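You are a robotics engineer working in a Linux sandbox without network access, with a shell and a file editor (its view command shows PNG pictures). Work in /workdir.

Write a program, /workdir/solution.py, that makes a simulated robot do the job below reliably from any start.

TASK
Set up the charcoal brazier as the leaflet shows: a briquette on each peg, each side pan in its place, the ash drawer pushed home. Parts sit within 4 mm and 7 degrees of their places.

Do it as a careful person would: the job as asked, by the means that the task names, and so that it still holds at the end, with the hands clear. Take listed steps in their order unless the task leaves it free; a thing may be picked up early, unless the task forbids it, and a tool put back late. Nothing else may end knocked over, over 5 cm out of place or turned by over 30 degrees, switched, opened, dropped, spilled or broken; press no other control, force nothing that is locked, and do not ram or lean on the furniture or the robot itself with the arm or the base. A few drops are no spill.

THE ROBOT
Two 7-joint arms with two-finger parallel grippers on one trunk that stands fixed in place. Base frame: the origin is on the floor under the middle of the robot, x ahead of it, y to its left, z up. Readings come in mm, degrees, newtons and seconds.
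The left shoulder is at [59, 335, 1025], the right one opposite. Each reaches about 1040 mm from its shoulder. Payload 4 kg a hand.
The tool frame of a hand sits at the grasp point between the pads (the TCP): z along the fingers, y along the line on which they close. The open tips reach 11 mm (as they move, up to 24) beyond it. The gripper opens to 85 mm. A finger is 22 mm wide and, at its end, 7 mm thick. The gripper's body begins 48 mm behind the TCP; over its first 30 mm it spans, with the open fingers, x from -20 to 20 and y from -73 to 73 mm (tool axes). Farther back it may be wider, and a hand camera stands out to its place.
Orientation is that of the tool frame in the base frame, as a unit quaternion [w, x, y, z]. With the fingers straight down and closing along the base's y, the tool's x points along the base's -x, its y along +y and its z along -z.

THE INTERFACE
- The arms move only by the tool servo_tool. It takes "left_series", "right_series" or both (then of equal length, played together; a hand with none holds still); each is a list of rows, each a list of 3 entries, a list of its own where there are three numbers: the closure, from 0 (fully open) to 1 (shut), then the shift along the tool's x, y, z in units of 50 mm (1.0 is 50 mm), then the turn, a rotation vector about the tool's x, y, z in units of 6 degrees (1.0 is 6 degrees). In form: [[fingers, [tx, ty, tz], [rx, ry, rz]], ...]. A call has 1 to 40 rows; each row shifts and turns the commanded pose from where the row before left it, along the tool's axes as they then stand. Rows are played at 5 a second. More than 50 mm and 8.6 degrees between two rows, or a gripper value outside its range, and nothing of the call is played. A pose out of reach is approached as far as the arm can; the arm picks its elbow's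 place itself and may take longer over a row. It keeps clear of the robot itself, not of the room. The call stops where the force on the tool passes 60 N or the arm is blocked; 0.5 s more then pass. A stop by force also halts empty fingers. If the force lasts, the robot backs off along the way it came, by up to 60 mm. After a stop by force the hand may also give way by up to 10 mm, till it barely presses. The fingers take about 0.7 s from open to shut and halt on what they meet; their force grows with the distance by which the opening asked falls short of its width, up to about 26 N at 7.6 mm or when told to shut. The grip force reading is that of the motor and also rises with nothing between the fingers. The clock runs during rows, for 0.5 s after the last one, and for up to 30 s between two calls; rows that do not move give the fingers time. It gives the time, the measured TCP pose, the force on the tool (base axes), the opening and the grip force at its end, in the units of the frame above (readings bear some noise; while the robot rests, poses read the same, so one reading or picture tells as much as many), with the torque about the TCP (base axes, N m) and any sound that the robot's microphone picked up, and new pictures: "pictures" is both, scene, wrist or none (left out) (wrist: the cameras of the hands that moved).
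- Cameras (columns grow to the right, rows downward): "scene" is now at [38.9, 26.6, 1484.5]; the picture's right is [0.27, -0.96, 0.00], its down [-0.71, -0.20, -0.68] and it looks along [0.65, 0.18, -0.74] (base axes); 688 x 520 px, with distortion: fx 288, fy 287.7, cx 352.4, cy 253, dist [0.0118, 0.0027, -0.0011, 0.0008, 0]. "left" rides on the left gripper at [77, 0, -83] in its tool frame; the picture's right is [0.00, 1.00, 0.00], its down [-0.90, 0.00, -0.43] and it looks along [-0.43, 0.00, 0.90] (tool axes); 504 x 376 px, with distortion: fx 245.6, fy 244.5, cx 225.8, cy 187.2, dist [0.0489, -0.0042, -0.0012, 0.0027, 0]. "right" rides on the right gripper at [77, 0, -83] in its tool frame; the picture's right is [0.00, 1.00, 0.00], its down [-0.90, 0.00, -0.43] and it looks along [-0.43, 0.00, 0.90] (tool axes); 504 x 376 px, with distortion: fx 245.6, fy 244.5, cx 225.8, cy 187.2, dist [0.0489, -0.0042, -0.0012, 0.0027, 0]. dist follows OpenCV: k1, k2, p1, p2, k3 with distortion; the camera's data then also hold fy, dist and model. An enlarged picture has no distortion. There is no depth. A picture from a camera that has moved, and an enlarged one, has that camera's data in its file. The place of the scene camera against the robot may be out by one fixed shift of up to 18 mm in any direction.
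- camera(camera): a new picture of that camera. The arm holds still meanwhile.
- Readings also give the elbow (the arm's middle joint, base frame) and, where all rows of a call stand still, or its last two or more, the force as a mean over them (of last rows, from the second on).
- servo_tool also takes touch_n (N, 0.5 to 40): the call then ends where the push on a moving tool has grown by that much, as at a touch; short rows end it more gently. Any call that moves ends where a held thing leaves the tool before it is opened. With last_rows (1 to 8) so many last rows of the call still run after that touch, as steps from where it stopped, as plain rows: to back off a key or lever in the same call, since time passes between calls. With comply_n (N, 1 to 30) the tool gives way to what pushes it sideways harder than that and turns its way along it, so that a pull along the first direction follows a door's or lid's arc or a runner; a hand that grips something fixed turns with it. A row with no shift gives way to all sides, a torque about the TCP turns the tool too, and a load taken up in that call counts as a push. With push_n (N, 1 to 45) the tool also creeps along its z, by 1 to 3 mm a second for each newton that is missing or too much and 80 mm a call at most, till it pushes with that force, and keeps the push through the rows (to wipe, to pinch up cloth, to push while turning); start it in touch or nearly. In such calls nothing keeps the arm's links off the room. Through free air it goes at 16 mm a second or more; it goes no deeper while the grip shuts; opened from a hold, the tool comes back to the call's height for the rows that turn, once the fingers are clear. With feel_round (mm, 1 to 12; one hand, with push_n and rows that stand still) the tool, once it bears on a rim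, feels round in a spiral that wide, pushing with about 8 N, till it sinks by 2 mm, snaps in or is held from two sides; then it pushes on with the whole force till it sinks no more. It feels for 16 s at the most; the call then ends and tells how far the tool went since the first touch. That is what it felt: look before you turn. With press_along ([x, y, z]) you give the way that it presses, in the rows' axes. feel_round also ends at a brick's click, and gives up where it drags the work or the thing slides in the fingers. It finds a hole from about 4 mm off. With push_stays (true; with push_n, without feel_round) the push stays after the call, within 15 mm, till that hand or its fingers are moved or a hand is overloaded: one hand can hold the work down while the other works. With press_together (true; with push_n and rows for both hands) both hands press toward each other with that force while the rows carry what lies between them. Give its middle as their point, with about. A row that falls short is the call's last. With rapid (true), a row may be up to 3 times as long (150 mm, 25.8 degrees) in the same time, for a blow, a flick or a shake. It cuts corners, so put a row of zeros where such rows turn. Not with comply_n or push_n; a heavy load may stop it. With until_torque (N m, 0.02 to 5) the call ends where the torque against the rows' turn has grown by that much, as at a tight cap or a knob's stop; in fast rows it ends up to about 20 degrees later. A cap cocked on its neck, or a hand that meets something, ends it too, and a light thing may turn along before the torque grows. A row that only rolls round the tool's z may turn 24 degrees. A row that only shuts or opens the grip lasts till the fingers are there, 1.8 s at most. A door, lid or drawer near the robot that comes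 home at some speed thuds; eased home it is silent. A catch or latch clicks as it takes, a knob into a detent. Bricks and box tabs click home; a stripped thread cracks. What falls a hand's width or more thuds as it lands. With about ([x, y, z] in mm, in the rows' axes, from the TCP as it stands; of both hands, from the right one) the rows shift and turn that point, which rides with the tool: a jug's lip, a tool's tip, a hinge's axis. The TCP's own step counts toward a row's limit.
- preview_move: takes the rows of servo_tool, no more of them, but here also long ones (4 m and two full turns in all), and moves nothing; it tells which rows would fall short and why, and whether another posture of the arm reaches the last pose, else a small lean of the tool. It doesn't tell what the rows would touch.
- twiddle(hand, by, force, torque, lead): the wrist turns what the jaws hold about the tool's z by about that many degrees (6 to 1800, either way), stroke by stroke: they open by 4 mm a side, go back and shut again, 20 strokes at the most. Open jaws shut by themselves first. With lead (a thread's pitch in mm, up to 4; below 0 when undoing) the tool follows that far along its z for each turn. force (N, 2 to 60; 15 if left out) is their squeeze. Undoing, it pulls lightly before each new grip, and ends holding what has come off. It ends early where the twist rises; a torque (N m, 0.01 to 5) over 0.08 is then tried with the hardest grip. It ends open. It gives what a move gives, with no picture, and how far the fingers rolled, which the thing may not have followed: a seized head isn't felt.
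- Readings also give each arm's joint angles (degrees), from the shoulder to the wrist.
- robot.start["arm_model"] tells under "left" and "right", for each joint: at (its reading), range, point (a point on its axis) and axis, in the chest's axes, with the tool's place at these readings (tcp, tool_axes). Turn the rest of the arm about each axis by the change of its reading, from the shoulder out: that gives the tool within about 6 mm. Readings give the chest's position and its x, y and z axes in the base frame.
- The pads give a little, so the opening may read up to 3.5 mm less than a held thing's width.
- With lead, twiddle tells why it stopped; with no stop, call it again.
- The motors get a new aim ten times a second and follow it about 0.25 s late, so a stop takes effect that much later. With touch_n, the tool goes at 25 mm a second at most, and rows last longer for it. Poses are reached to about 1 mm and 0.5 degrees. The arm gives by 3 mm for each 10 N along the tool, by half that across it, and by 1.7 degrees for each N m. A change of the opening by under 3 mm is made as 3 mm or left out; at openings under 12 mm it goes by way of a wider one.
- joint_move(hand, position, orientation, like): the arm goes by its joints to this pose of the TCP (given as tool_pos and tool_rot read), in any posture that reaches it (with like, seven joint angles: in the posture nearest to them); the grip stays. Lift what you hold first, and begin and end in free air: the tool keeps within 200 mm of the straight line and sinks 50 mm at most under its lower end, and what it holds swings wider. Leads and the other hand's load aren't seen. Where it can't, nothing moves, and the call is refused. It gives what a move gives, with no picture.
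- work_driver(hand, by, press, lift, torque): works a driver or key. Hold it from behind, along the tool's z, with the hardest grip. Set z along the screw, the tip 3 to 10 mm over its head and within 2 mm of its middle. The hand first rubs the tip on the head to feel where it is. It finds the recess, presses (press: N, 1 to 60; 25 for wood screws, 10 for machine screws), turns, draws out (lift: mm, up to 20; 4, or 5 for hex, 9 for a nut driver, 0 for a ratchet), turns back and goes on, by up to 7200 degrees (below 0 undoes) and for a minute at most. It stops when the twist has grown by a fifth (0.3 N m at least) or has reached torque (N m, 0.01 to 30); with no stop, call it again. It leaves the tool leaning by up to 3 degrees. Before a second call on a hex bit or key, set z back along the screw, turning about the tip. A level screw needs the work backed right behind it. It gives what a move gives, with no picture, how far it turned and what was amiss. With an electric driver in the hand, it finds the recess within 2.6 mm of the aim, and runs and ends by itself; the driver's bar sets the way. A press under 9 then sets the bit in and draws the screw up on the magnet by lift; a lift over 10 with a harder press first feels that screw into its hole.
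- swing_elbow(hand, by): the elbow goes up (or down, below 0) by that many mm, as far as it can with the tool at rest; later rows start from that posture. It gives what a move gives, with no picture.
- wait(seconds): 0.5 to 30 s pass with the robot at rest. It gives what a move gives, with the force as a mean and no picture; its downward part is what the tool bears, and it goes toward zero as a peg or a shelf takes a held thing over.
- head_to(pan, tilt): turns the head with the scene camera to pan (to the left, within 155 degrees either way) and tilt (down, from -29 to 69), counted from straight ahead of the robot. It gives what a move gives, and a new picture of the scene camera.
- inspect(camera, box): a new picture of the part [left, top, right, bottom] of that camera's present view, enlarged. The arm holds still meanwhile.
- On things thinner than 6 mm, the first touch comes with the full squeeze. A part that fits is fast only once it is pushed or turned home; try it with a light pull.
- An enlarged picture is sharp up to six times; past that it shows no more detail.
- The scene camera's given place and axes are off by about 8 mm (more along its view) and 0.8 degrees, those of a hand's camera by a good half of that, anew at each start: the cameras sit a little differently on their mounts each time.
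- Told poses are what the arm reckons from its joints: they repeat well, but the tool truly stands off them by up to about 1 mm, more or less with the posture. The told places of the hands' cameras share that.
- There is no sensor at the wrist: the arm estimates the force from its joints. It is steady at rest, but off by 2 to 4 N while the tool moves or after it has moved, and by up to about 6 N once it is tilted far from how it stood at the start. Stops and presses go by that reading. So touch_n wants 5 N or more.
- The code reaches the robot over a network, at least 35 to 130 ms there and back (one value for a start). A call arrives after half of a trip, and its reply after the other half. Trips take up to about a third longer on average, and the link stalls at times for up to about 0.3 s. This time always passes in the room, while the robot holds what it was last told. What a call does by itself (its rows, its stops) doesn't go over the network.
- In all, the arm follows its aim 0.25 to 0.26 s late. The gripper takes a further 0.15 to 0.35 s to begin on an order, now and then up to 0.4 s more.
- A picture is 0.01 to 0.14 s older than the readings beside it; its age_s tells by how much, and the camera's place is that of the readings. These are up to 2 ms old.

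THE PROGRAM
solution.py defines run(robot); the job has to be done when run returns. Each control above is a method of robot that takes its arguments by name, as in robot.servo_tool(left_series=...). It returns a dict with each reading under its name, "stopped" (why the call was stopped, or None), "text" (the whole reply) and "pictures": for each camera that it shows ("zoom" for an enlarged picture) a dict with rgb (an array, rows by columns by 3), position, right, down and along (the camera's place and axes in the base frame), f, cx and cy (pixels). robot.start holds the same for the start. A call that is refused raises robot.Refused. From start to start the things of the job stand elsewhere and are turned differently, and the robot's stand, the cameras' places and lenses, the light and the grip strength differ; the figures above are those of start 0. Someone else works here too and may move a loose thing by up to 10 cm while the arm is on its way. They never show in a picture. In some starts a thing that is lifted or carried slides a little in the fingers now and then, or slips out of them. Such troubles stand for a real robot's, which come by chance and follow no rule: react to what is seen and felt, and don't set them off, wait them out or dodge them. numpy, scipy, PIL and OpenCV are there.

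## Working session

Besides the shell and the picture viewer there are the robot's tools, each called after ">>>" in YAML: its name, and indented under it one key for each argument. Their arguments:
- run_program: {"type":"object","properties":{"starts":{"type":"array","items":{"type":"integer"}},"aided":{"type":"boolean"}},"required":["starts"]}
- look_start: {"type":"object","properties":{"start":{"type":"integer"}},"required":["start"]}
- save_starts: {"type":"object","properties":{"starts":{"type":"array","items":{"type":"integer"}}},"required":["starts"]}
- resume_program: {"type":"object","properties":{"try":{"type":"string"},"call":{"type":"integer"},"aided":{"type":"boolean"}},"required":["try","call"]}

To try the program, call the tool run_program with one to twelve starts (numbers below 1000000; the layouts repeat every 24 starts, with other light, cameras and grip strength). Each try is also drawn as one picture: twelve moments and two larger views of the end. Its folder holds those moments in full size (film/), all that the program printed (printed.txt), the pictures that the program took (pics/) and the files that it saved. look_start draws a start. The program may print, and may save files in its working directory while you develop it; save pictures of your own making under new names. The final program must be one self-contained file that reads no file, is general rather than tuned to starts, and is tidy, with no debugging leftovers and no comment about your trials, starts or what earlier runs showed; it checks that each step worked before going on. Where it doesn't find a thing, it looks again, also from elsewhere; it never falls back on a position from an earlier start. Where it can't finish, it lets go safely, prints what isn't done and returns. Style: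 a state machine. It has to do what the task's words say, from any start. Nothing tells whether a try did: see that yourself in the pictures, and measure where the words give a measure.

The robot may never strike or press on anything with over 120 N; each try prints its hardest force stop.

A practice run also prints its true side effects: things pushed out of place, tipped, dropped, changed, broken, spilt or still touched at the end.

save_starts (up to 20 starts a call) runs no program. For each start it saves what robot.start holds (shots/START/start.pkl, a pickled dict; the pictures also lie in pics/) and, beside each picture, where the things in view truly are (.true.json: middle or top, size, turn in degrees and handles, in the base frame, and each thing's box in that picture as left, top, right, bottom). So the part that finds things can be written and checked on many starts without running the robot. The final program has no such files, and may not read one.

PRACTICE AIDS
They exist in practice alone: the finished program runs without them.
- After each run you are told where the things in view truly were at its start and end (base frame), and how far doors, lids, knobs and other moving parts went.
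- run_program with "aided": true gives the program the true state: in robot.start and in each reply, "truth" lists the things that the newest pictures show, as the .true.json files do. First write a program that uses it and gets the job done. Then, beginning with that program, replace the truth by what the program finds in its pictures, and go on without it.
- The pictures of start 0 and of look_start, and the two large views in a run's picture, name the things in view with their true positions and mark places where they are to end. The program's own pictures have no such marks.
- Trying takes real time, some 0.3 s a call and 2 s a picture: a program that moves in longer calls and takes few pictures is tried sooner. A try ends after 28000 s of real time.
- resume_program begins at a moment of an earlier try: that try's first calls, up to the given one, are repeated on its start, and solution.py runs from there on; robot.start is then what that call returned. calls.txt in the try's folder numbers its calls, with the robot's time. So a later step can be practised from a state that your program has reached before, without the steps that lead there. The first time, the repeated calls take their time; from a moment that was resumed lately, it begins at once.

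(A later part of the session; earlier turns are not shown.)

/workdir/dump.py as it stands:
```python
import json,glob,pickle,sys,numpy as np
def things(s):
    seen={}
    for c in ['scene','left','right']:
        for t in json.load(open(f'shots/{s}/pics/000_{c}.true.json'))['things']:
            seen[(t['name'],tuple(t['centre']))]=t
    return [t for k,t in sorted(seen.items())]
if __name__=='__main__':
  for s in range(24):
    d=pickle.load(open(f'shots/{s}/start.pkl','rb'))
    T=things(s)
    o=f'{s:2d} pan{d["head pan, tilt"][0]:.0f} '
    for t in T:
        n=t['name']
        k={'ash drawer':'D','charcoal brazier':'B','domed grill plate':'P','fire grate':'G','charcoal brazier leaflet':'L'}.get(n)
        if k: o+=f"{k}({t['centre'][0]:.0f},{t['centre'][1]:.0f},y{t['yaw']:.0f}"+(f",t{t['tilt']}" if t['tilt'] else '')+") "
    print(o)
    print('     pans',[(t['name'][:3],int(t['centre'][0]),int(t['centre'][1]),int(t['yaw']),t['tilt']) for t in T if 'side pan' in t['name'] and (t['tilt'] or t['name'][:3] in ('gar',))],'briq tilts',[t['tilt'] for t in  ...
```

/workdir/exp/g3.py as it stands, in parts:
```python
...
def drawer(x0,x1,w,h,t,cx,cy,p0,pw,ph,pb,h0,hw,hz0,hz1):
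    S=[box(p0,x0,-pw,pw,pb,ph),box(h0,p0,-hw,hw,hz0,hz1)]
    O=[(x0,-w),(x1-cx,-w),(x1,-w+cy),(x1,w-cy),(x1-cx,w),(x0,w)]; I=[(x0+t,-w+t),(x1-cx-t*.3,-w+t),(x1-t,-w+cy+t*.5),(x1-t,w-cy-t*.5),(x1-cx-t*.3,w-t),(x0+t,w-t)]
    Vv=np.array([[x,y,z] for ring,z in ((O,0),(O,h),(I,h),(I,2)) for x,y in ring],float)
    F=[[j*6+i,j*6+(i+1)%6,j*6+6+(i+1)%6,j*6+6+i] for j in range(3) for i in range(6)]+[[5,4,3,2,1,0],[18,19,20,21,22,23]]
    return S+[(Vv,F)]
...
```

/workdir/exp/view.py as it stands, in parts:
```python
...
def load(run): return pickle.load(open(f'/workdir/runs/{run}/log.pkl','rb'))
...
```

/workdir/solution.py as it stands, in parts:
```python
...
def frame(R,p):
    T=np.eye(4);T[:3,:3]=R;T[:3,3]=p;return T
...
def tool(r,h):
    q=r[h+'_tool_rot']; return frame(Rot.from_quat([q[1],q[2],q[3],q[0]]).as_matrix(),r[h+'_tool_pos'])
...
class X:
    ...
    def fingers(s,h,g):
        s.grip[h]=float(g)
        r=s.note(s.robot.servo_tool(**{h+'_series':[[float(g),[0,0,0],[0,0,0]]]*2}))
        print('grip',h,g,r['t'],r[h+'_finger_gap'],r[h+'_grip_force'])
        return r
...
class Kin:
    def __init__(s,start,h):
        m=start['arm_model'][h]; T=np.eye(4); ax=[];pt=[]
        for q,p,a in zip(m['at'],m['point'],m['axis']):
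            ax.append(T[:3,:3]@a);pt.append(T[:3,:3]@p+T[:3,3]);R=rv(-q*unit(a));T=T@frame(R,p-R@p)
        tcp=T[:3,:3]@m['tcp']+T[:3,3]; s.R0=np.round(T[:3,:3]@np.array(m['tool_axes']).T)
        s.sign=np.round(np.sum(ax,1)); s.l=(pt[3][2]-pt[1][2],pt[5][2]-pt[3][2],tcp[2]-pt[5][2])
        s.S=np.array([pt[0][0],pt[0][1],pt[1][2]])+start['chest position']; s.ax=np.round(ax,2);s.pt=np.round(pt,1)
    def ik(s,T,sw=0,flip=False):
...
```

```bash
cd /workdir
cat > src/1_geometry.py <<'E'
"""Set up the charcoal brazier as its leaflet shows.

The leaflet's order is: fire grate, six briquettes, kimchi and corn pans, chilli and garlic pans,
grill plate, ash drawer. Each part is found with the hand cameras by fitting its shape to the
pictures, carried to its seat (by way of the table where one grip cannot do it) and checked there.

Lengths are in mm and angles in degrees. A pose is a 4 x 4 matrix, in the base frame unless said
otherwise; most helpers also take stacks of poses.
"""
from collections import namedtuple
from functools import lru_cache
from itertools import product

import cv2
import numpy as np
from numpy.linalg import inv, norm
from scipy.spatial.transform import Rotation


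# ------------------------------------------------------------------------------------------ poses

def unit(v):
    return v / np.maximum(norm(v, axis=-1, keepdims=True), 1e-9)


def dot(a, b):
    return (a * b).sum(-1)


def pose(shift=(0, 0, 0), turn=(0, 0, 0)):
    """The pose of a shift and a rotation vector."""
    shift, turn = np.broadcast_arrays(np.asarray(shift, float), np.asarray(turn, float))
    T = np.zeros(shift.shape[:-1] + (4, 4))
    rotation = Rotation.from_rotvec(np.radians(turn.reshape(-1, 3)))
    T[..., :3, :3] = rotation.as_matrix().reshape(T[..., :3, :3].shape)
    T[..., :3, 3] = shift
    T[..., 3, 3] = 1
    return T


X, Y, Z = np.eye(3)
FINGERS_DOWN = pose(turn=180 * X)


def spin(angle):
    return pose(turn=np.multiply.outer(angle, Z))


def raised(T, height):
    return pose(np.multiply.outer(height, Z)) @ T


def backed(tool, distance):
    """The tool drawn back along its fingers."""
    return tool @ pose(np.multiply.outer(distance, -Z))


def apply(T, points):
    return points @ np.swapaxes(T[..., :3, :3], -1, -2) + (T[:3, 3] if T.ndim == 2 else T[..., None, :3, 3])


def rotvec(T):
    return Rotation.from_matrix(T[..., :3, :3]).as_rotvec(degrees=True)


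def between(A, B):
    """Shift and rotation vector that lead from A to B, in A's axes."""
    step = inv(A) @ B
    return np.r_[step[:3, 3], rotvec(step)]


def angle_of(a, b):
    return np.degrees(np.arccos(np.clip(dot(unit(a), unit(b)), -1, 1)))


def bearing(v):
    return np.degrees(np.arctan2(v[..., 1], v[..., 0]))


def swing(a, b):
    """The rotation vector of the shortest turn from direction a to direction b."""
    return unit(np.cross(a, b)) * angle_of(a, b)


def arc(radius, z=0.0, start=0, end=360, count=12):
    a = np.radians(np.linspace(start, end, count, endpoint=end - start < 360))
    return np.c_[radius * np.cos(a), radius * np.sin(a), np.full(count, z)]


def lattice(*axes):
    return np.array(list(product(*axes)), float)


# ------------------------------------------------------------------------------------------- hand

OPEN = 85.0
LENS = np.array([77.0, 0.0, -83.0])
LENS_AXIS = unit(np.array([-0.43, 0.0, 0.90]))


def fingertip(gap):
    """How far the tips reach beyond the TCP at this opening."""
    return np.sqrt(57.5 ** 2 - (gap / 2 - 5.7) ** 2) - 33


@lru_cache(maxsize=None)
def hand_balls(gap):
    """The hand as balls (x, y, z, radius) in the tool frame."""
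    pad, tip = gap / 2, fingertip(gap)
    joints = np.array([[pad + 7.5, tip - 44.5], [pad + 25.5, tip - 51], [62, -63 - gap * 0.28], [13, -77]])
    finger = [lattice((-11, 0, 11), (pad, pad + 7), [tip], [0]),
              lattice((-7.5, 0, 7.5), [pad + 3.5], tip - np.arange(3.5, 18, 4.5), [3.7]),
              lattice((-5, 5), [pad + 6], tip - np.arange(22, 42, 6), [6.3])]
    for a, b, sides, count in ((0, 1, (-6, 6), 3), (1, 2, (-3, 3), 5), (0, 3, (-12, 0, 12), 6)):
        finger += [lattice(sides, [y], [z], [8.5]) for y, z in np.linspace(joints[a], joints[b], count)]
    finger = np.vstack(finger)
    body = [lattice([0], (-22, 0, 22), [-84], [24]), lattice([0], [0], (-115, -140, -170), [41]),
            lattice([0], [0], (-205, -240, -275, -310), [50]), lattice([58], (-28, 0, 28), [-168], [27]),
            [[79, 0, -104, 26], [-38, 0, -106, 30]]]
    return np.vstack([finger, finger * [1, -1, 1, 1]] + body)


def grip_at(point, heading, tilt, width, past):
    """The tool with its pads on a point and its tips `past` beyond it.

    The camera stands toward the heading, and the fingers lean that way by the tilt.
    """
    return pose(point) @ spin(heading) @ pose(turn=-tilt * Y) @ FINGERS_DOWN @ pose((past - fingertip(width)) * Z)


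# ----------------------------------------------------------------------------------------- solids

def polygon_distance(corners, points):
    """Signed distance of plane points from a polygon."""
    side = np.roll(corners, -1, 0) - corners
    x, y = points[:, :1] - corners[:, 0], points[:, 1:] - corners[:, 1]
    t = np.clip((x * side[:, 0] + y * side[:, 1]) / dot(side, side), 0, 1)
    distance = np.hypot(x - t * side[:, 0], y - t * side[:, 1]).min(1)
    crossing = ((y < 0) != (y < side[:, 1])) & ((x * side[:, 1] < y * side[:, 0]) == (side[:, 1] > 0))
    return np.where(crossing.sum(1) % 2, -distance, distance)


def intersected(a, b):
    return np.where((a > 0) & (b > 0), np.hypot(a, b), np.maximum(a, b))


class Turned:
    """A profile of (radius, z) corners swept round z, by `half` degrees either way from x."""

    def __init__(self, profile, steps, at=np.eye(4), half=180):
        self.profile, self.at, self.half = np.array(profile, float), at, half
        m, rings = len(profile), steps + (half < 180)
        self.vertices = apply(at, np.stack([arc(r, z, -half, half, rings) for r, z in profile], 1).reshape(-1, 3))
        self.faces = [[i * m + j, (i + 1) % rings * m + j, (i + 1) % rings * m + (j + 1) % m, i * m + (j + 1) % m]
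                      for i in range(steps) for j in range(m)]
        if half < 180:
            self.faces += [list(range(m)), list(range(rings * m - 1, steps * m - 1, -1))]

    def distance(self, points):
        p = apply(inv(self.at), points)
        r = np.hypot(p[:, 0], p[:, 1])
        distance = polygon_distance(self.profile, np.c_[r, p[:, 2]])
        if self.half < 180:
            return intersected(distance, r * np.sin(np.radians(np.minimum(abs(bearing(p)) - self.half, 90))))
        return distance


class Extruded:
    """A convex outline drawn up from one height to another."""

    def __init__(self, outline, low, high, at=np.eye(4)):
        self.outline, self.low, self.high, self.at = np.array(outline, float), low, high, at
        n = len(outline)
        self.vertices = apply(at, np.array([[x, y, z] for z in (low, high) for x, y in outline], float))
        self.faces = [[i, (i + 1) % n, n + (i + 1) % n, n + i] for i in range(n)]
        self.faces += [list(range(n - 1, -1, -1)), list(range(n, 2 * n))]

    def distance(self, points):
        p = apply(inv(self.at), points)
        return intersected(polygon_distance(self.outline, p[:, :2]),
                           np.maximum(self.low - p[:, 2], p[:, 2] - self.high))


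def block(x0, x1, y0, y1, z0, z1, at=np.eye(4)):
    return Extruded([(x0, y0), (x1, y0), (x1, y1), (x0, y1)], z0, z1, at)


class Shape:
    """A rigid thing: its solids, the edges that a camera can see, and the ways to grip it.

    `lines` are marks on its surface, as (from, to, surface normal). `period` is the turn about z
    after which it looks the same. `grips` are (tool pose, width between the pads, cost).
    """

    SPREAD = 12  # the jaws open this much wider than what they take

    def __init__(self, solids, spacing, period=360, lines=(), grips=()):
        self.solids, self.period = solids, period
        self.vertices = np.vstack([solid.vertices for solid in solids])
        self.centre = (self.vertices.min(0) + self.vertices.max(0)) / 2
        self.radius = norm(self.vertices - self.centre, axis=1).max()
        self.triangles = np.array([solid.vertices[[face[0], face[i], face[i + 1]]] for solid in solids
                                   for face in solid.faces for i in range(1, len(face) - 1)])
        edges = [edge for solid in solids for edge in self.edges(solid)]
        edges += [(a, b, normal, normal, True) for a, b, normal in lines]
        samples = [np.r_[a + t * (b - a), unit(b - a), left, right, sharp] for a, b, left, right, sharp in edges
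                   for count in [max(1, round(norm(b - a) / spacing))] for t in (np.arange(count) + 0.5) / count]
        self.points, self.tangents, self.left, self.right, sharp = np.split(np.array(samples), [3, 6, 9, 12], 1)
        self.sharp = sharp[:, 0] > 0
        sparse = np.unique(np.floor(self.points / 14), axis=0, return_index=True)[1]
        self.skin = np.c_[self.points[sparse], np.zeros(len(sparse))]
        self.grips = Grips(*map(np.array, zip(*[grip for grip in grips if self.admits(*grip[:2])]))) if grips else None

    @staticmethod
    def edges(solid):
        """A solid's edges as (from, to, normals of the two faces, whether it is a crease)."""
        normals = {}
        for face in solid.faces:
            corners = solid.vertices[face]
            normal = unit(np.cross(corners, np.roll(corners, -1, 0)).sum(0).round(6))
            for pair in zip(face, face[1:] + face[:1]):
                normals.setdefault(tuple(sorted(pair)), []).append(normal)
        for pair, (left, right) in normals.items():
            a, b = solid.vertices[list(pair)]
            if norm(b - a) > 0.5 and min(norm(left), norm(right)) > 0.5 and left @ right < 0.9999:
                yield a, b, left, right, left @ right < 0.8

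    def distance(self, points, within):
        """Distance of points (in the shape's frame) from it; infinite where it is well over `within`."""
        distance = np.full(len(points), np.inf)
        for solid in self.solids:
            outside = np.maximum(solid.vertices.min(0) - points, points - solid.vertices.max(0)).max(1)
            near = np.flatnonzero(outside < within)
            if len(near):
                distance[near] = np.minimum(distance[near], solid.distance(points[near]))
        return distance

    def admits(self, tool, width):
        """Whether the open hand gets to this grip without touching the shape."""
        balls = hand_balls(round(width + self.SPREAD))
        points = apply(backed(tool, [0, 12, 24]), balls[:, :3]).reshape(-1, 3)
        radii = np.tile(balls[:, 3], 3)
        return (self.distance(points, radii + 3) - radii).min() > 1.5


Grips = namedtuple("Grips", "tools widths costs")
E
cat > src/2_parts.py <<'E'


# ------------------------------------------------------------------------------------------ parts

def lean_cost(tilt):
    """Upright fingers are best, and a camera over the hand is better than one under it."""
    return (tilt / 45) ** 2 * (1 if tilt > 0 else 1.6)


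def brazier_shape():
    """The ash drawer's slot opens toward -x."""
    trough = Turned([(82, 78), (131.4, 78), (131.4, 105.8), (127.7, 105.8), (127.7, 84), (82, 84)], 72)
    bowl = Turned([(42, 50), (82, 50), (82, 108), (76, 108), (76, 64), (64.5, 64), (61, 60), (61, 56), (42, 56)], 60)
    dividers = [block(82, 127.7, -1, 1, 84, 97, spin(angle)) for angle in (45, 135, 225, 315)]
    housing = [block(-116, 75, -60, 60, 4, 12), block(-116, 75, -60, -45, 12, 50), block(-116, 75, 45, 60, 12, 50),
               block(-116, -60, -45, 45, 44, 50)]
    return Shape([trough, bowl] + dividers + housing, 4)


def grate_shape():
    disc = Turned([(0, 0), (58.5, 0), (59.9, 1.5), (59.9, 8), (0, 8)], 60)
    post = Turned([(0, 8), (6.9, 8), (6.9, 42.8), (5.7, 44), (0, 44)], 20)
    pegs = [Turned([(0, 8), (3.6, 8), (3.6, 16), (1.7, 20), (0, 20)], 12, pose(foot)) for foot in arc(41, count=6)]
    ribs = [(*apply(spin(angle), lattice((22, 52), [side], [8.3])), Z)
            for angle in range(30, 360, 60) for side in (-1.5, 1.5)]
    grips = [(grip_at((0, 0, 32), heading, tilt, 14, 11), 14, lean_cost(tilt))
             for heading in range(0, 360, 15) for tilt in (0, 10, 20, 30, 40, 50, 60)]
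    return Shape([disc, post] + pegs, 2.5, 60, ribs, grips)


def plate_shape():
    dome = [(81, 10), (52, 19.5), (27, 24.8), (10, 26.5)]
    body = Turned([(0, 0), (72, 0), (72, 6), (81, 6)] + dome + [(0, 26.5)], 60)
    knob = Turned([(0, 26.5), (9.8, 26.5), (9.8, 47.2), (8, 49), (0, 49)], 20)
    slots = [(*apply(spin(angle), np.array([[a, side, za], [b, side, zb]])), Z) for angle in range(0, 360, 15)
             for side in (-0.9, 0.9) for a, za, b, zb in ((28, 25, 52, 20), (52, 20, 70, 14.2))]
    grips = [(grip_at((0, 0, 39 + tilt / 25), heading, tilt, 20, 9), 20, lean_cost(tilt))
             for heading in range(0, 360, 15) for tilt in (0, 15, 30, 42, 54, 62, 69, 75)]
    return Shape([body, knob], 4, 15, slots, grips)


def briquette_shape():
    """Upright, with flats toward +x and -x. Grips on two corners serve to stand a lying one up."""
    bore = [(a, b, normal) for z, normal in ((36, Z), (0, -Z)) for rim in [arc(5.3, z, count=18)]
            for a, b in zip(rim, np.roll(rim, 1, 0))]
    grips = [(grip_at((0, 0, 25 - abs(tilt) / 20), heading, tilt, 32, 9), 32, lean_cost(tilt))
             for heading in range(30, 360, 60) for tilt in (-40, -30, -20, -12, -6, 0, 6, 12, 20, 30, 40, 50, 60, 68)]
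    grips += [(grip_at((0, 0, 20), heading, tilt, width, 5), width, lean_cost(tilt) + 2)
              for headings, width in ((range(0, 360, 60), 37), (range(30, 360, 60), 32))
              for heading in headings for tilt in (-70, -60, -50, -40, -30, -20, 20, 30, 40, 50, 60, 70)]
    return Shape([Extruded(arc(18.4, 0, 30, 390, 6)[:, :2], 0, 36)], 2, 60, bore, grips)


PAN_CENTRE = pose(-93.4 * X)


def pan_shape():
    """A quarter ring that bulges toward +x; the pads take its two curved walls."""
    body = Turned([(87.3, 0), (122.3, 0), (125.2, 6), (125.2, 34), (84.4, 34), (84.4, 6)], 36, PAN_CENTRE, 43.3)
    grips = [(PAN_CENTRE @ spin(along) @ grip_at((104.8, 0, 42 - depth - 8), heading, tilt, 42, 0), 42,
              lean_cost(tilt) * 1.5 + (along / 35) ** 2 + cost)
             for along in (-32, -24, -12, 0, 12, 24, 32) for heading in (90, 270)
             for tilt in (-30, -20, -10, 0, 10, 20, 28, 36, 45, 55) for depth, cost in ((15, 0), (11, 0.6))]
    return Shape([body], 3, grips=grips)


def drawer_shape():
    """The handle is toward -x. It is taken by the handle, or pinched by a wall."""
    wall = [(-64, -42), (96.5, -42), (97, -40), (-64, -40)]
    corner = [(96.5, -42), (104, -37.5), (102, -36.5), (97, -40)]
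    outlines = [wall, corner] + [[(x, -y) for x, y in reversed(outline)] for outline in (wall, corner)]
    solids = [Extruded(outline, 0, 28) for outline in outlines]
    solids += [block(102, 104, -37.5, 37.5, 0, 28), block(-65, 103, -41, 41, 1, 2), block(-68, -64, -48, 48, 0, 35),
               block(-104, -68, -7.5, 7.5, 8.5, 27.5)]
    tilts = (-50, -40, -30, -20, -10, 0, 10, 20, 30, 40, 50, 60)
    holds = [((-87, 0, 19), 0, 16, 0), ((-95, 0, 19), 0, 16, 0.5), ((103, 0, 20), 90, 2, 2)]
    holds += [((x, y, 20), 0, 2, 1) for x in (-30, 10) for y in (-41, 41)]
    holds += [((-66, y, 27), 90, 6, 2) for y in (-25, 25)]
    grips = [(grip_at(point, heading + side, tilt, width, 10 - abs(tilt) / 15), width, lean_cost(tilt) / 2 + cost)
             for point, heading, width, cost in holds for side in (0, 180) for tilt in tilts]
    return Shape(solids, 4, grips=grips)


def leaflet_shape():
    """A stand that leans back toward +x from the foot of its face."""
    return Shape([Extruded([(0, 0), (190, 0), (97, 265)], -210, 210, pose(turn=90 * X))], 10)


def drawer_pushes():
    """Tool poses, in the drawer's frame, with an edge of the shut fingertips at the handle's end."""
    pushes = [(pose((-104, 0, 18), roll * X) @ grip_at((0, 0, 0), side, tilt * sign, 0, 0) @ pose(-11 * sign * X), 0,
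               (roll / 60) ** 2 + ((tilt - 35) / 40) ** 2)
              for roll in (-70, -60, -50, -35, -20, 0, 20, 35, 50, 60, 70) for tilt in (0, 5, 10, 15, 20, 30, 40, 50)
              for side, sign in ((0, 1), (180, -1))]
    return Grips(*map(np.array, zip(*pushes)))


BRAZIER, GRATE, PLATE, BRIQUETTE = brazier_shape(), grate_shape(), plate_shape(), briquette_shape()
PAN, DRAWER, LEAFLET, PUSHES = pan_shape(), drawer_shape(), leaflet_shape(), drawer_pushes()
END_OVER_END = pose(36 * Z, 180 * X)  # a briquette is the same either way up

# Seats in the brazier's frame, but a briquette's in the grate's.
GRATE_SEAT = pose(56 * Z)
PEG_SEATS = spin(np.arange(0, 360, 60)) @ pose((41, 0, 8))
PAN_SEATS = {food: spin(angle) @ pose(84 * Z) @ inv(PAN_CENTRE)
             for food, angle in (("kimchi", 0), ("corn", -90), ("chilli", 180), ("garlic", 90))}
PLATE_SEAT = pose(102 * Z)
DRAWER_SEAT = pose((-52, 0, 12))
DRAWER_TRAVEL = 168
BOARD = 8  # thickness of the boards that the parts may lie on


class Thing:
    """Something on the table; its pose is None while it is not known."""

    def __init__(self, name, shape, seat=None, colour=None):
        self.name, self.shape, self.seat, self.colour = name, shape, seat, colour
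        self.pose = None
        self.seated = False

    @property
    def centre(self):
        return apply(self.pose, self.shape.centre)

    @property
    def foot(self):
        return apply(self.pose, self.shape.vertices)[:, 2].min()


def clearance(balls, poses, things, floor):
    """How far balls, given in the frame of each of the poses, keep from the things and the floor."""
    points = apply(poses, balls[:, :3])
    radii = np.broadcast_to(balls[:, 3], points.shape[:-1]).ravel()
    flat = points.reshape(-1, 3)
    distance = flat[:, 2] - floor
    for thing in things:
        offset = flat - thing.centre
        near = np.flatnonzero(np.einsum("ij,ij->i", offset, offset) < (thing.shape.radius + radii + 25) ** 2)
        if len(near):
            local = apply(inv(thing.pose), flat[near])
            distance[near] = np.minimum(distance[near], thing.shape.distance(local, radii[near] + 25))
    return (distance - radii).reshape(points.shape[:-1]).min(-1)
E
cat > src/4_planning.py <<'E'


# --------------------------------------------------------------------------------------- planning

class Reach:
    """An arm as three links with a ball joint at shoulder and wrist, taken from the robot's own model."""

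    def __init__(self, start, side):
        model, upright, points, axes = start["arm_model"][side], np.eye(4), [], []
        for angle, point, axis in zip(model["at"], np.array(model["point"]), np.array(model["axis"])):
            points.append(apply(upright, point))
            axes.append(upright[:3, :3] @ axis)
            upright = upright @ pose(point, -angle * axis) @ pose(-point)
        self.signs = np.sum(axes, 1).round()
        self.tool_axes = (upright[:3, :3] @ np.transpose(model["tool_axes"])).round()
        heights = [points[1][2], points[3][2], points[5][2], apply(upright, np.array(model["tcp"]))[2]]
        self.upper, self.fore, self.hand = np.diff(heights)
        self.shoulder = np.r_[points[0][:2], heights[0]] + start["chest position"]
        self.longest = self.upper + self.fore - 11

    def wrist(self, tools):
        return tools[..., :3, 3] - self.hand * tools[..., :3, 2] - self.shoulder

    def elbow(self, wrist, swivel=0):
        length = np.clip(norm(wrist, axis=-1, keepdims=True), 150, self.longest)
        line = unit(wrist)
        up = unit(Z - line * line[..., 2:])
        up = up * np.cos(np.radians(swivel)) + np.cross(line, up) * np.sin(np.radians(swivel))
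        along = (self.upper ** 2 - self.fore ** 2 + length ** 2) / (2 * length)
        return line * along + up * np.sqrt(self.upper ** 2 - along ** 2)

    def strain(self, tools):
        """The cost of holding the tool so with the elbow up; infinite where the arm cannot."""
        wrist = self.wrist(tools)
        length = norm(wrist, axis=-1)
        bend = angle_of(wrist - self.elbow(wrist), tools[..., :3, 2])
        roll = angle_of(np.cross(wrist, Z), tools[..., :3, 1])
        across = -np.sign(self.shoulder[1]) * bearing(wrist)
        cost = (np.maximum(length - 640, 0) / 90) ** 2 + (np.maximum(roll - 125, 0) / 30) ** 2
        cost += (np.maximum(15 - bend, 0) / 25) ** 2 + (np.maximum(bend - 90, 0) / 15) ** 2
        possible = (length < self.longest) & (norm(wrist[..., :2], axis=-1) > 290) & (bend < 110) & (across < 65)
        return np.where(possible, cost, np.inf)

    def drawn_in(self, tools):
        """The tools, moved level toward the shoulder where they are out of reach."""
        wrist = self.wrist(tools)
        room = np.sqrt(np.maximum(self.longest ** 2 - wrist[..., 2:] ** 2, 300 ** 2))
        level = wrist * [1, 1, 0]
        return pose(-unit(level) * np.maximum(norm(level, axis=-1, keepdims=True) - room, 0)) @ tools

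    def posture(self, tool):
        """Joint angles for a tool pose, with the elbow high and the wrist away from its stops."""
        wrist, options = self.wrist(tool), []
        for swivel, sign in product((0, -20, 20), (1, -1)):
            elbow = self.elbow(wrist, swivel)
            angles = [bearing(elbow), angle_of(elbow, Z)]
            link = (spin(angles[0]) @ pose(turn=angles[1] * Y))[:3, :3]
            forearm = link.T @ (wrist - elbow)
            angles += [bearing(forearm), angle_of(forearm, Z)]
            link = link @ (spin(angles[2]) @ pose(turn=angles[3] * Y))[:3, :3]
            rest = link.T @ tool[:3, :3] @ self.tool_axes.T
            angles += [bearing(sign * rest[:, 2]), sign * angle_of(rest[:, 2], Z), bearing(sign * rest[2] * [-1, 1, 1])]
            options.append(self.signs * angles)
        return min(options, key=lambda q: abs(q[2]) + abs(q[4]) / 2 + 5 * max(abs(q[6]) - 145, 0))


# A goal is where a part is let go, where it is held just before that, and where it ends up.
Goal = namedtuple("Goal", "release entry rest cost")
# A move takes a part, seen as standing at `start`, with a grip; with a seat as goal it is final.
Move = namedtuple("Move", "arm start grip width goal final cost")

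LIFT = 25  # a part is first lifted this much straight up
RELAY_COST = 3.0


def seat_goals(shape, seat):
    """The ways to put a part of this shape into its seat."""
    if shape is DRAWER:
        entry = seat @ pose((-DRAWER_TRAVEL - 10, 0, 1.8))
        return [Goal(seat @ pose((-short, 0, 1)), entry, seat @ pose(-short * X), cost)
                for short, cost in ((2, 0), (30, 1), (55, 1.3), (80, 2), (105, 3.5), (125, 5))]
    if shape is PAN:
        return [Goal(raised(seat, drop), raised(seat, 33), seat, (drop / 12) ** 2) for drop in (0, 3, 5, 7, 9, 11, 13)]
    height = {GRATE: 30, BRIQUETTE: 24, PLATE: 18}[shape]
    return [Goal(turned, raised(turned, height), turned, 0) for turned in seat @ spin(np.arange(0, 360, max(shape.period, 30)))]


def crowding(room, least):
    return np.where(room > least, (np.maximum(7 - room, 0) / 5) ** 2, np.inf)


class Planner:
    """Chooses arm, grip and goal for a part among the other things."""

    def __init__(self, arms, part, others, table):
        self.arms, self.part, self.others, self.table = arms, part, others, table
        self.grips = part.shape.grips

    def costs(self, stops, spread, floor, least):
        """Cost by arm, case and grip of holding the part at each of a case's stops.

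        The first stop is where the fingers open by the spread and draw back. With no spread
        given, only the arms' reach is looked at.
        """
        tools = stops[:, :, None] @ self.grips.tools
        costs = np.array([arm.strain(tools).max(1) for arm in self.arms])
        if spread is not None:
            for width in np.unique(self.grips.widths):
                case, grip = np.nonzero(np.isfinite(costs).any(0) & (self.grips.widths == width))
                if len(case):
                    held = tools[case, :, grip]
                    path = np.concatenate([held, backed(held[:, :1], [14, 30])], 1)
                    room = clearance(hand_balls(round(width + spread)), path, self.others, floor).min(1)
                    costs[:, case, grip] += crowding(room, least)
        return costs

    def lifting(self, poses, floor, checked=True):
        stops = np.stack([poses, raised(poses, LIFT)], 1)
        return self.costs(stops, Shape.SPREAD if checked else None, floor, 2) + self.grips.costs / 2

    def seating(self, goals):
        stops = np.array([[goal.release, (goal.release + goal.entry) / 2, goal.entry] for goal in goals])
        extra = np.array([goal.cost for goal in goals])[:, None]
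        return self.costs(stops, 7, self.table + BOARD, 1.2) + self.grips.costs / 2 + extra

    def starts(self):
        """The part's pose, and for a briquette that lies flat also that with the other end as its top."""
        both = [self.part.pose, self.part.pose @ END_OVER_END] if self.part.shape is BRIQUETTE else [self.part.pose]
        return np.array([T for T in both if T[2, 2] > -0.4] or both)

    def plan(self, goals, ground, banned=()):
        """The cheapest move toward one of the goals, or None."""
        starts = self.starts()
        pick = self.lifting(starts, min(self.part.foot, self.table + BOARD))
        for arm, grip in banned:
            pick[self.arms.index(arm), :, norm(self.grips.tools - grip, axis=(1, 2)) < 0.01] = np.inf
        seat = self.seating(goals)
        direct = pick.min(1) + seat.min(1)
        arm, grip = np.unravel_index(direct.argmin(), direct.shape)
        best = Move(self.arms[arm], starts[pick[arm, :, grip].argmin()], self.grips.tools[grip],
                    self.grips.widths[grip], goals[seat[arm, :, grip].argmin()], True, direct[arm, grip])
        if best.cost > RELAY_COST + 2 and np.isfinite(pick).any():
            best = min([best] + self.relays(starts, pick, seat.min(1), goals[0].entry, ground), key=lambda m: m.cost)
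        return best if np.isfinite(best.cost) else None

    def relays(self, starts, pick, seat, target, ground):
        """Moves to a flat, free spot from which the part can be seated, or which at least is nearer."""
        shape = self.part.shape
        spots = ground.spots(shape, self.others)
        if not len(spots):
            return []
        way = norm(spots[:, :3, 3] - self.part.pose[:3, 3], axis=1) + 1.5 * norm(spots[:, :3, 3] - target[:3, 3], axis=1)

        def rate(chosen, checked):
            there = self.lifting(spots[chosen], self.table + (BOARD if shape is not BRIQUETTE else 0), checked)
            first = pick.min(1)[:, None] + there
            onward = np.minimum((there + seat[:, None]).min((0, 2)), 30)
            return first, first.min((0, 2)) + onward + way[chosen] / 500 + RELAY_COST

        some = np.random.default_rng(len(spots)).permutation(len(spots))[:700]
        chosen = some[np.argsort(rate(some, False)[1])[:24]]
        first, totals = rate(chosen, True)
        moves = []
        for k in np.argsort(totals)[:1]:
            arm, grip = np.unravel_index(first[:, k].argmin(), first[:, k].shape)
            spot = spots[chosen[k]]
            moves.append(Move(self.arms[arm], starts[pick[arm, :, grip].argmin()], self.grips.tools[grip],
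                              self.grips.widths[grip], Goal(spot, raised(spot, 20), spot, 0), False, totals[k]))
        return moves

    def push(self, seat, short):
        """Arm, fingertip pose and remaining distance for the best push on a drawer that is `short` of home."""
        options = []
        for end in np.arange(0, max(short - 10, 1), 15):
            tools = (seat @ pose(np.multiply.outer([-short - 10, -(short + end) / 2, -end], X)))[:, None] @ PUSHES.tools
            path = np.concatenate([tools, backed(tools[:1], 30)])
            room = clearance(hand_balls(0), path, self.others, self.table + BOARD).min(0)
            for arm in self.arms:
                costs = arm.strain(tools).max(0) + PUSHES.costs + crowding(room, 3) + end / 8
                options.append((costs.min(), arm, PUSHES.tools[costs.argmin()], end))
        cost, *best = min(options, key=lambda option: option[0])
        return best if np.isfinite(cost) else None


def route(arm, start, end, bodies, things, floor, axis, long_way=False):
    """Tool poses from start to end that keep just clear above the things.

    `bodies` are the balls of the hand and its load, in the tool frame. `axis` is the direction in
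    that frame that is kept steadiest: the tool turns round it, the short way or the long way.
    """
    lean = swing(start[:3, :3] @ axis, end[:3, :3] @ axis)
    twist = rotvec(inv(pose(turn=lean) @ start) @ end) @ axis
    twist -= 360 * np.sign(twist) * long_way
    shift = end[:3, 3] - start[:3, 3]
    t = np.linspace(0, 1, int(max(norm(shift) / 20, (norm(lean) + abs(twist)) / 6)) + 2)[:, None]
    line = pose(turn=t * lean) @ start @ pose(turn=t * twist * axis)
    line[:, :3, 3] = start[:3, 3] + t * shift
    lifts = np.arange(0, 330, 10)
    tried = arm.drawn_in(raised(line[:, None], lifts))
    room = clearance(bodies, tried, things, floor)
    margin = np.clip(np.minimum(room[0, 0] + 200 * t, room[-1, 0] + 200 * (1 - t)) - 1, 1, 14)
    needed = line[:, 2, 3] + np.where(room < margin, lifts + 10, 0).max(1)
    ends = np.pad(needed, 1, "edge")
    needed = np.max([ends[:-2], ends[1:-1], ends[2:]], 0)
    heights = np.minimum(np.maximum.accumulate(needed), np.maximum.accumulate(needed[::-1])[::-1])
    return list(arm.drawn_in(raised(line, heights - line[:, 2, 3]))) + [end]
E
cat > t_plan.py <<'E'
import sys,time,pickle
exec(''.join(open(f'src/{f}').read() for f in('1_geometry.py','2_parts.py','4_planning.py')))
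from dump import things
np.set_printoptions(suppress=True,precision=1,linewidth=200)
print({n:len(s.grips.tools) for n,s in dict(g=GRATE,p=PLATE,q=BRIQUETTE,k=PAN,d=DRAWER).items()},len(hand_balls(40)))
def tp(t,shape):
    T=pose([t['centre'][0],t['centre'][1],t['foot_top_z'][0] if not t['tilt'] else 745],[0,0,t['yaw']-(90 if shape is PAN else 0)])
    if t['tilt']==90: T=pose(t['centre'],[0,0,t['yaw']])@pose(turn=90*Y)@pose(-18*Z)
    return T
class G:
    def __init__(s,ang,B): s.F=spin(ang); s.c=(inv(s.F)@B)[:3,3]
    def spots(s,shape,others):
        r=min(shape.radius,70); P=lattice(np.arange(s.c[0]-200+r*.6,s.c[0]+250,25),np.arange(s.c[1]-450,s.c[1]+450,25),[744])
        T=(s.F@pose(P))[:,None]@spin(np.arange(0,shape.period if shape.period>20 else 1,15)); T=T.reshape(-1,4,4)
        return T[clearance(shape.skin,T,others,0)>20]
def desc(m):
    return f"{m.arm.side[0]} tilt{angle_of(m.grip[:3,2],-Z):.0f} w{m.width} at{apply(m.grip,fingertip(m.width)*Z).round()} c{m.cost:.1f}"+('' if m.final else f' via{m.goal.rest[:2,3].round()}')
for s in map(int,sys.argv[1:]):
    t0=time.time(); d=pickle.load(open(f'shots/{s}/start.pkl','rb')); arms=[Reach(d,h) for h in('left','right')]; arms[0].side='left';arms[1].side='right'
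    TT=things(s); W=[]
    def add(name,shape,seat=None):
        for t in TT:
            if t['name'].endswith(name): x=Thing(name,shape,seat); x.pose=tp(t,shape); W.append(x)
    add('charcoal brazier',BRAZIER);add('grate',GRATE,GRATE_SEAT);add('briquette',BRIQUETTE)
    for f in PAN_SEATS: add(f+' side pan',PAN,PAN_SEATS[f])
    add('plate',PLATE,PLATE_SEAT);add('drawer',DRAWER,DRAWER_SEAT)
    B=W[0].pose; pan=d['head pan, tilt'][0]; g=G(45 if pan>35 else -45 if pan<-15 else 0,B); free=list(range(6)); print('== start',s)
    for x in W[1:]:
        if x.shape is BRIQUETTE:
            k=max(free,key=lambda k:min(norm((B@GRATE_SEAT@PEG_SEATS[k])[:3,3]-a.shoulder) for a in arms)); free.remove(k); x.seat=GRATE_SEAT@PEG_SEATS[k]
        out=[]
        for hop in range(3):
            pl=Planner(arms,x,[o for o in W if o is not x],740); m=pl.plan(seat_goals(x.shape,B@x.seat),g)
            if m is None: out.append('NONE'); break
            out.append(desc(m)); x.pose=m.goal.rest
            if m.final: break
        if m and x.shape is PAN: out.append(f'drop{m.goal.release[2,3]-m.goal.rest[2,3]:.0f}')
        if m and x.shape is DRAWER:
            short=-between(B@x.seat,x.pose)[0]; out.append(f'short{short:.0f}')
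            while short>3:
                p=pl.push(B@x.seat,short)
                if p is None: out.append('NOPUSH');break
                short=p[2]; out.append(f'push {p[0].side[0]} z{p[1][:3,2]} to {short}')
        if not m or len(out)>1+(x.shape is PAN) or m.cost>3: print('  ',x.name[:7],' | '.join(out))
    print('   time',round(time.time()-t0))
E
time python3 t_plan.py 0 5 9
```

```text
{'g': 168, 'p': 168, 'q': 228, 'k': 250, 'd': 158} 135
== start 0
   briquet r tilt40 w37 at[ 3. -0. 16.] c7.6 via[602. 107.] | l tilt6 w32 at[ 1.  0. 16.] c0.3
   briquet r tilt12 w32 at[ 2.  1. 16.] c4.4 via[627.  82.] | l tilt6 w32 at[ 1.  0. 16.] c0.1
   briquet r tilt30 w32 at[ 4.  2. 16.] c5.9 via[602. 107.] | l tilt0 w32 at[-0. -0. 16.] c0.7
   garlic  r tilt28 w42 at[ 9. 22. 19.] c8.4 via[754. -18.] | l tilt28 w42 at[-5. 56. 23.] c3.4 | drop11
   drawer l tilt0 w16 at[-87.  -0.   9.] c1.7 | short30 | push l z[ 0.5  0.3 -0.8] to 0.0
   time 21
== start 5
   drawer r tilt40 w16 at[-82.  -0.  13.] c13.9 via[ 467. -383.] | r tilt30 w16 at[-99.   0.  12.] c6.6 | short125 | push l z[ 0.1  0.8 -0.6] to 0.0
   time 15
== start 9
   drawer l tilt0 w16 at[-87.   0.   9.] c1.5 | short30 | push l z[ 0.5  0.  -0.9] to 0.0
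   time 13
real	0m50.356s
user	1m15.988s
sys	0m3.373s
```

```bash
cd /workdir && ls -la . src exp runs
```

```text
.:
total 14280
drwxr-xr-x  8 agent agent    4096 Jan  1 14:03 .
drwxr-xr-x 22 root  root     4096 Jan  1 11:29 ..
-rw-r--r--  1 agent agent    1053 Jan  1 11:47 dump.py
drwxr-xr-x  2 agent agent    4096 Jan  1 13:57 exp
-rw-r--r--  1 agent agent 1910729 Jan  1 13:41 m.png
-rw-r--r--  1 agent agent 3056491 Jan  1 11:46 m0.png
-rw-r--r--  1 agent agent 3487277 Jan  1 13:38 m1.png
-rw-r--r--  1 agent agent 2992057 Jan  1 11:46 m2.png
-rw-r--r--  1 agent agent 3110401 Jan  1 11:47 m3.png
drwxr-xr-x  2 agent agent    4096 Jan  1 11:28 pics
drwxr-xr-x  7 agent agent    4096 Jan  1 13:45 runs
drwxr-xr-x 26 agent agent    4096 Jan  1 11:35 shots
-rw-r--r--  1 agent agent    7460 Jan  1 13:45 solution.py
drwxr-xr-x  2 agent agent    4096 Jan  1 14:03 src
drwxr-xr-x  3 agent agent    4096 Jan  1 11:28 start0
-rw-r--r--  1 agent agent    2953 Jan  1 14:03 t_plan.py

exp:
total 68
drwxr-xr-x 2 agent agent 4096 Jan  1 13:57 .
drwxr-xr-x 8 agent agent 4096 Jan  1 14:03 ..
-rw-r--r-- 1 agent agent 2966 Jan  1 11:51 base.py
-rw-r--r-- 1 agent agent 2364 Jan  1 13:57 col.py
-rw-r--r-- 1 agent agent 1584 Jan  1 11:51 e1.py
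-rw-r--r-- 1 agent agent 2862 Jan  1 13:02 e2.py
-rw-r--r-- 1 agent agent 2966 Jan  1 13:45 e3.py
-rw-r--r-- 1 agent agent 1159 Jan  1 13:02 g1.py
-rw-r--r-- 1 agent agent 2698 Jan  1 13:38 g2.py
-rw-r--r-- 1 agent agent 3868 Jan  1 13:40 g3.py
-rw-r--r-- 1 agent agent  963 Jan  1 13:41 g4.py
-rw-r--r-- 1 agent agent 1528 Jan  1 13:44 kin.py
-rw-r--r-- 1 agent agent  226 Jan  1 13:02 mount11.pkl
-rw-r--r-- 1 agent agent  353 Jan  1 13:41 mount11b.pkl
-rw-r--r-- 1 agent agent 1001 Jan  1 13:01 view.py
-rw-r--r-- 1 agent agent 7535 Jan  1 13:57 vis.py

runs:
total 28
drwxr-xr-x 7 agent agent 4096 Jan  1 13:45 .
drwxr-xr-x 8 agent agent 4096 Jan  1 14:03 ..
drwxr-xr-x 3 agent agent 4096 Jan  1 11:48 003_start2
drwxr-xr-x 4 agent agent 4096 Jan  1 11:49 004_start5
drwxr-xr-x 4 agent agent 4096 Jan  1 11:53 005_start11
drwxr-xr-x 4 agent agent 4096 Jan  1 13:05 006_start11
drwxr-xr-x 4 agent agent 4096 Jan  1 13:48 007_start11

src:
total 40
drwxr-xr-x 2 agent agent  4096 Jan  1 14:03 .
drwxr-xr-x 8 agent agent  4096 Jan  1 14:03 ..
-rw-r--r-- 1 agent agent 10399 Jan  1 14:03 1_geometry.py
-rw-r--r-- 1 agent agent  7490 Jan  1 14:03 2_parts.py
-rw-r--r-- 1 agent agent 11363 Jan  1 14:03 4_planning.py
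```

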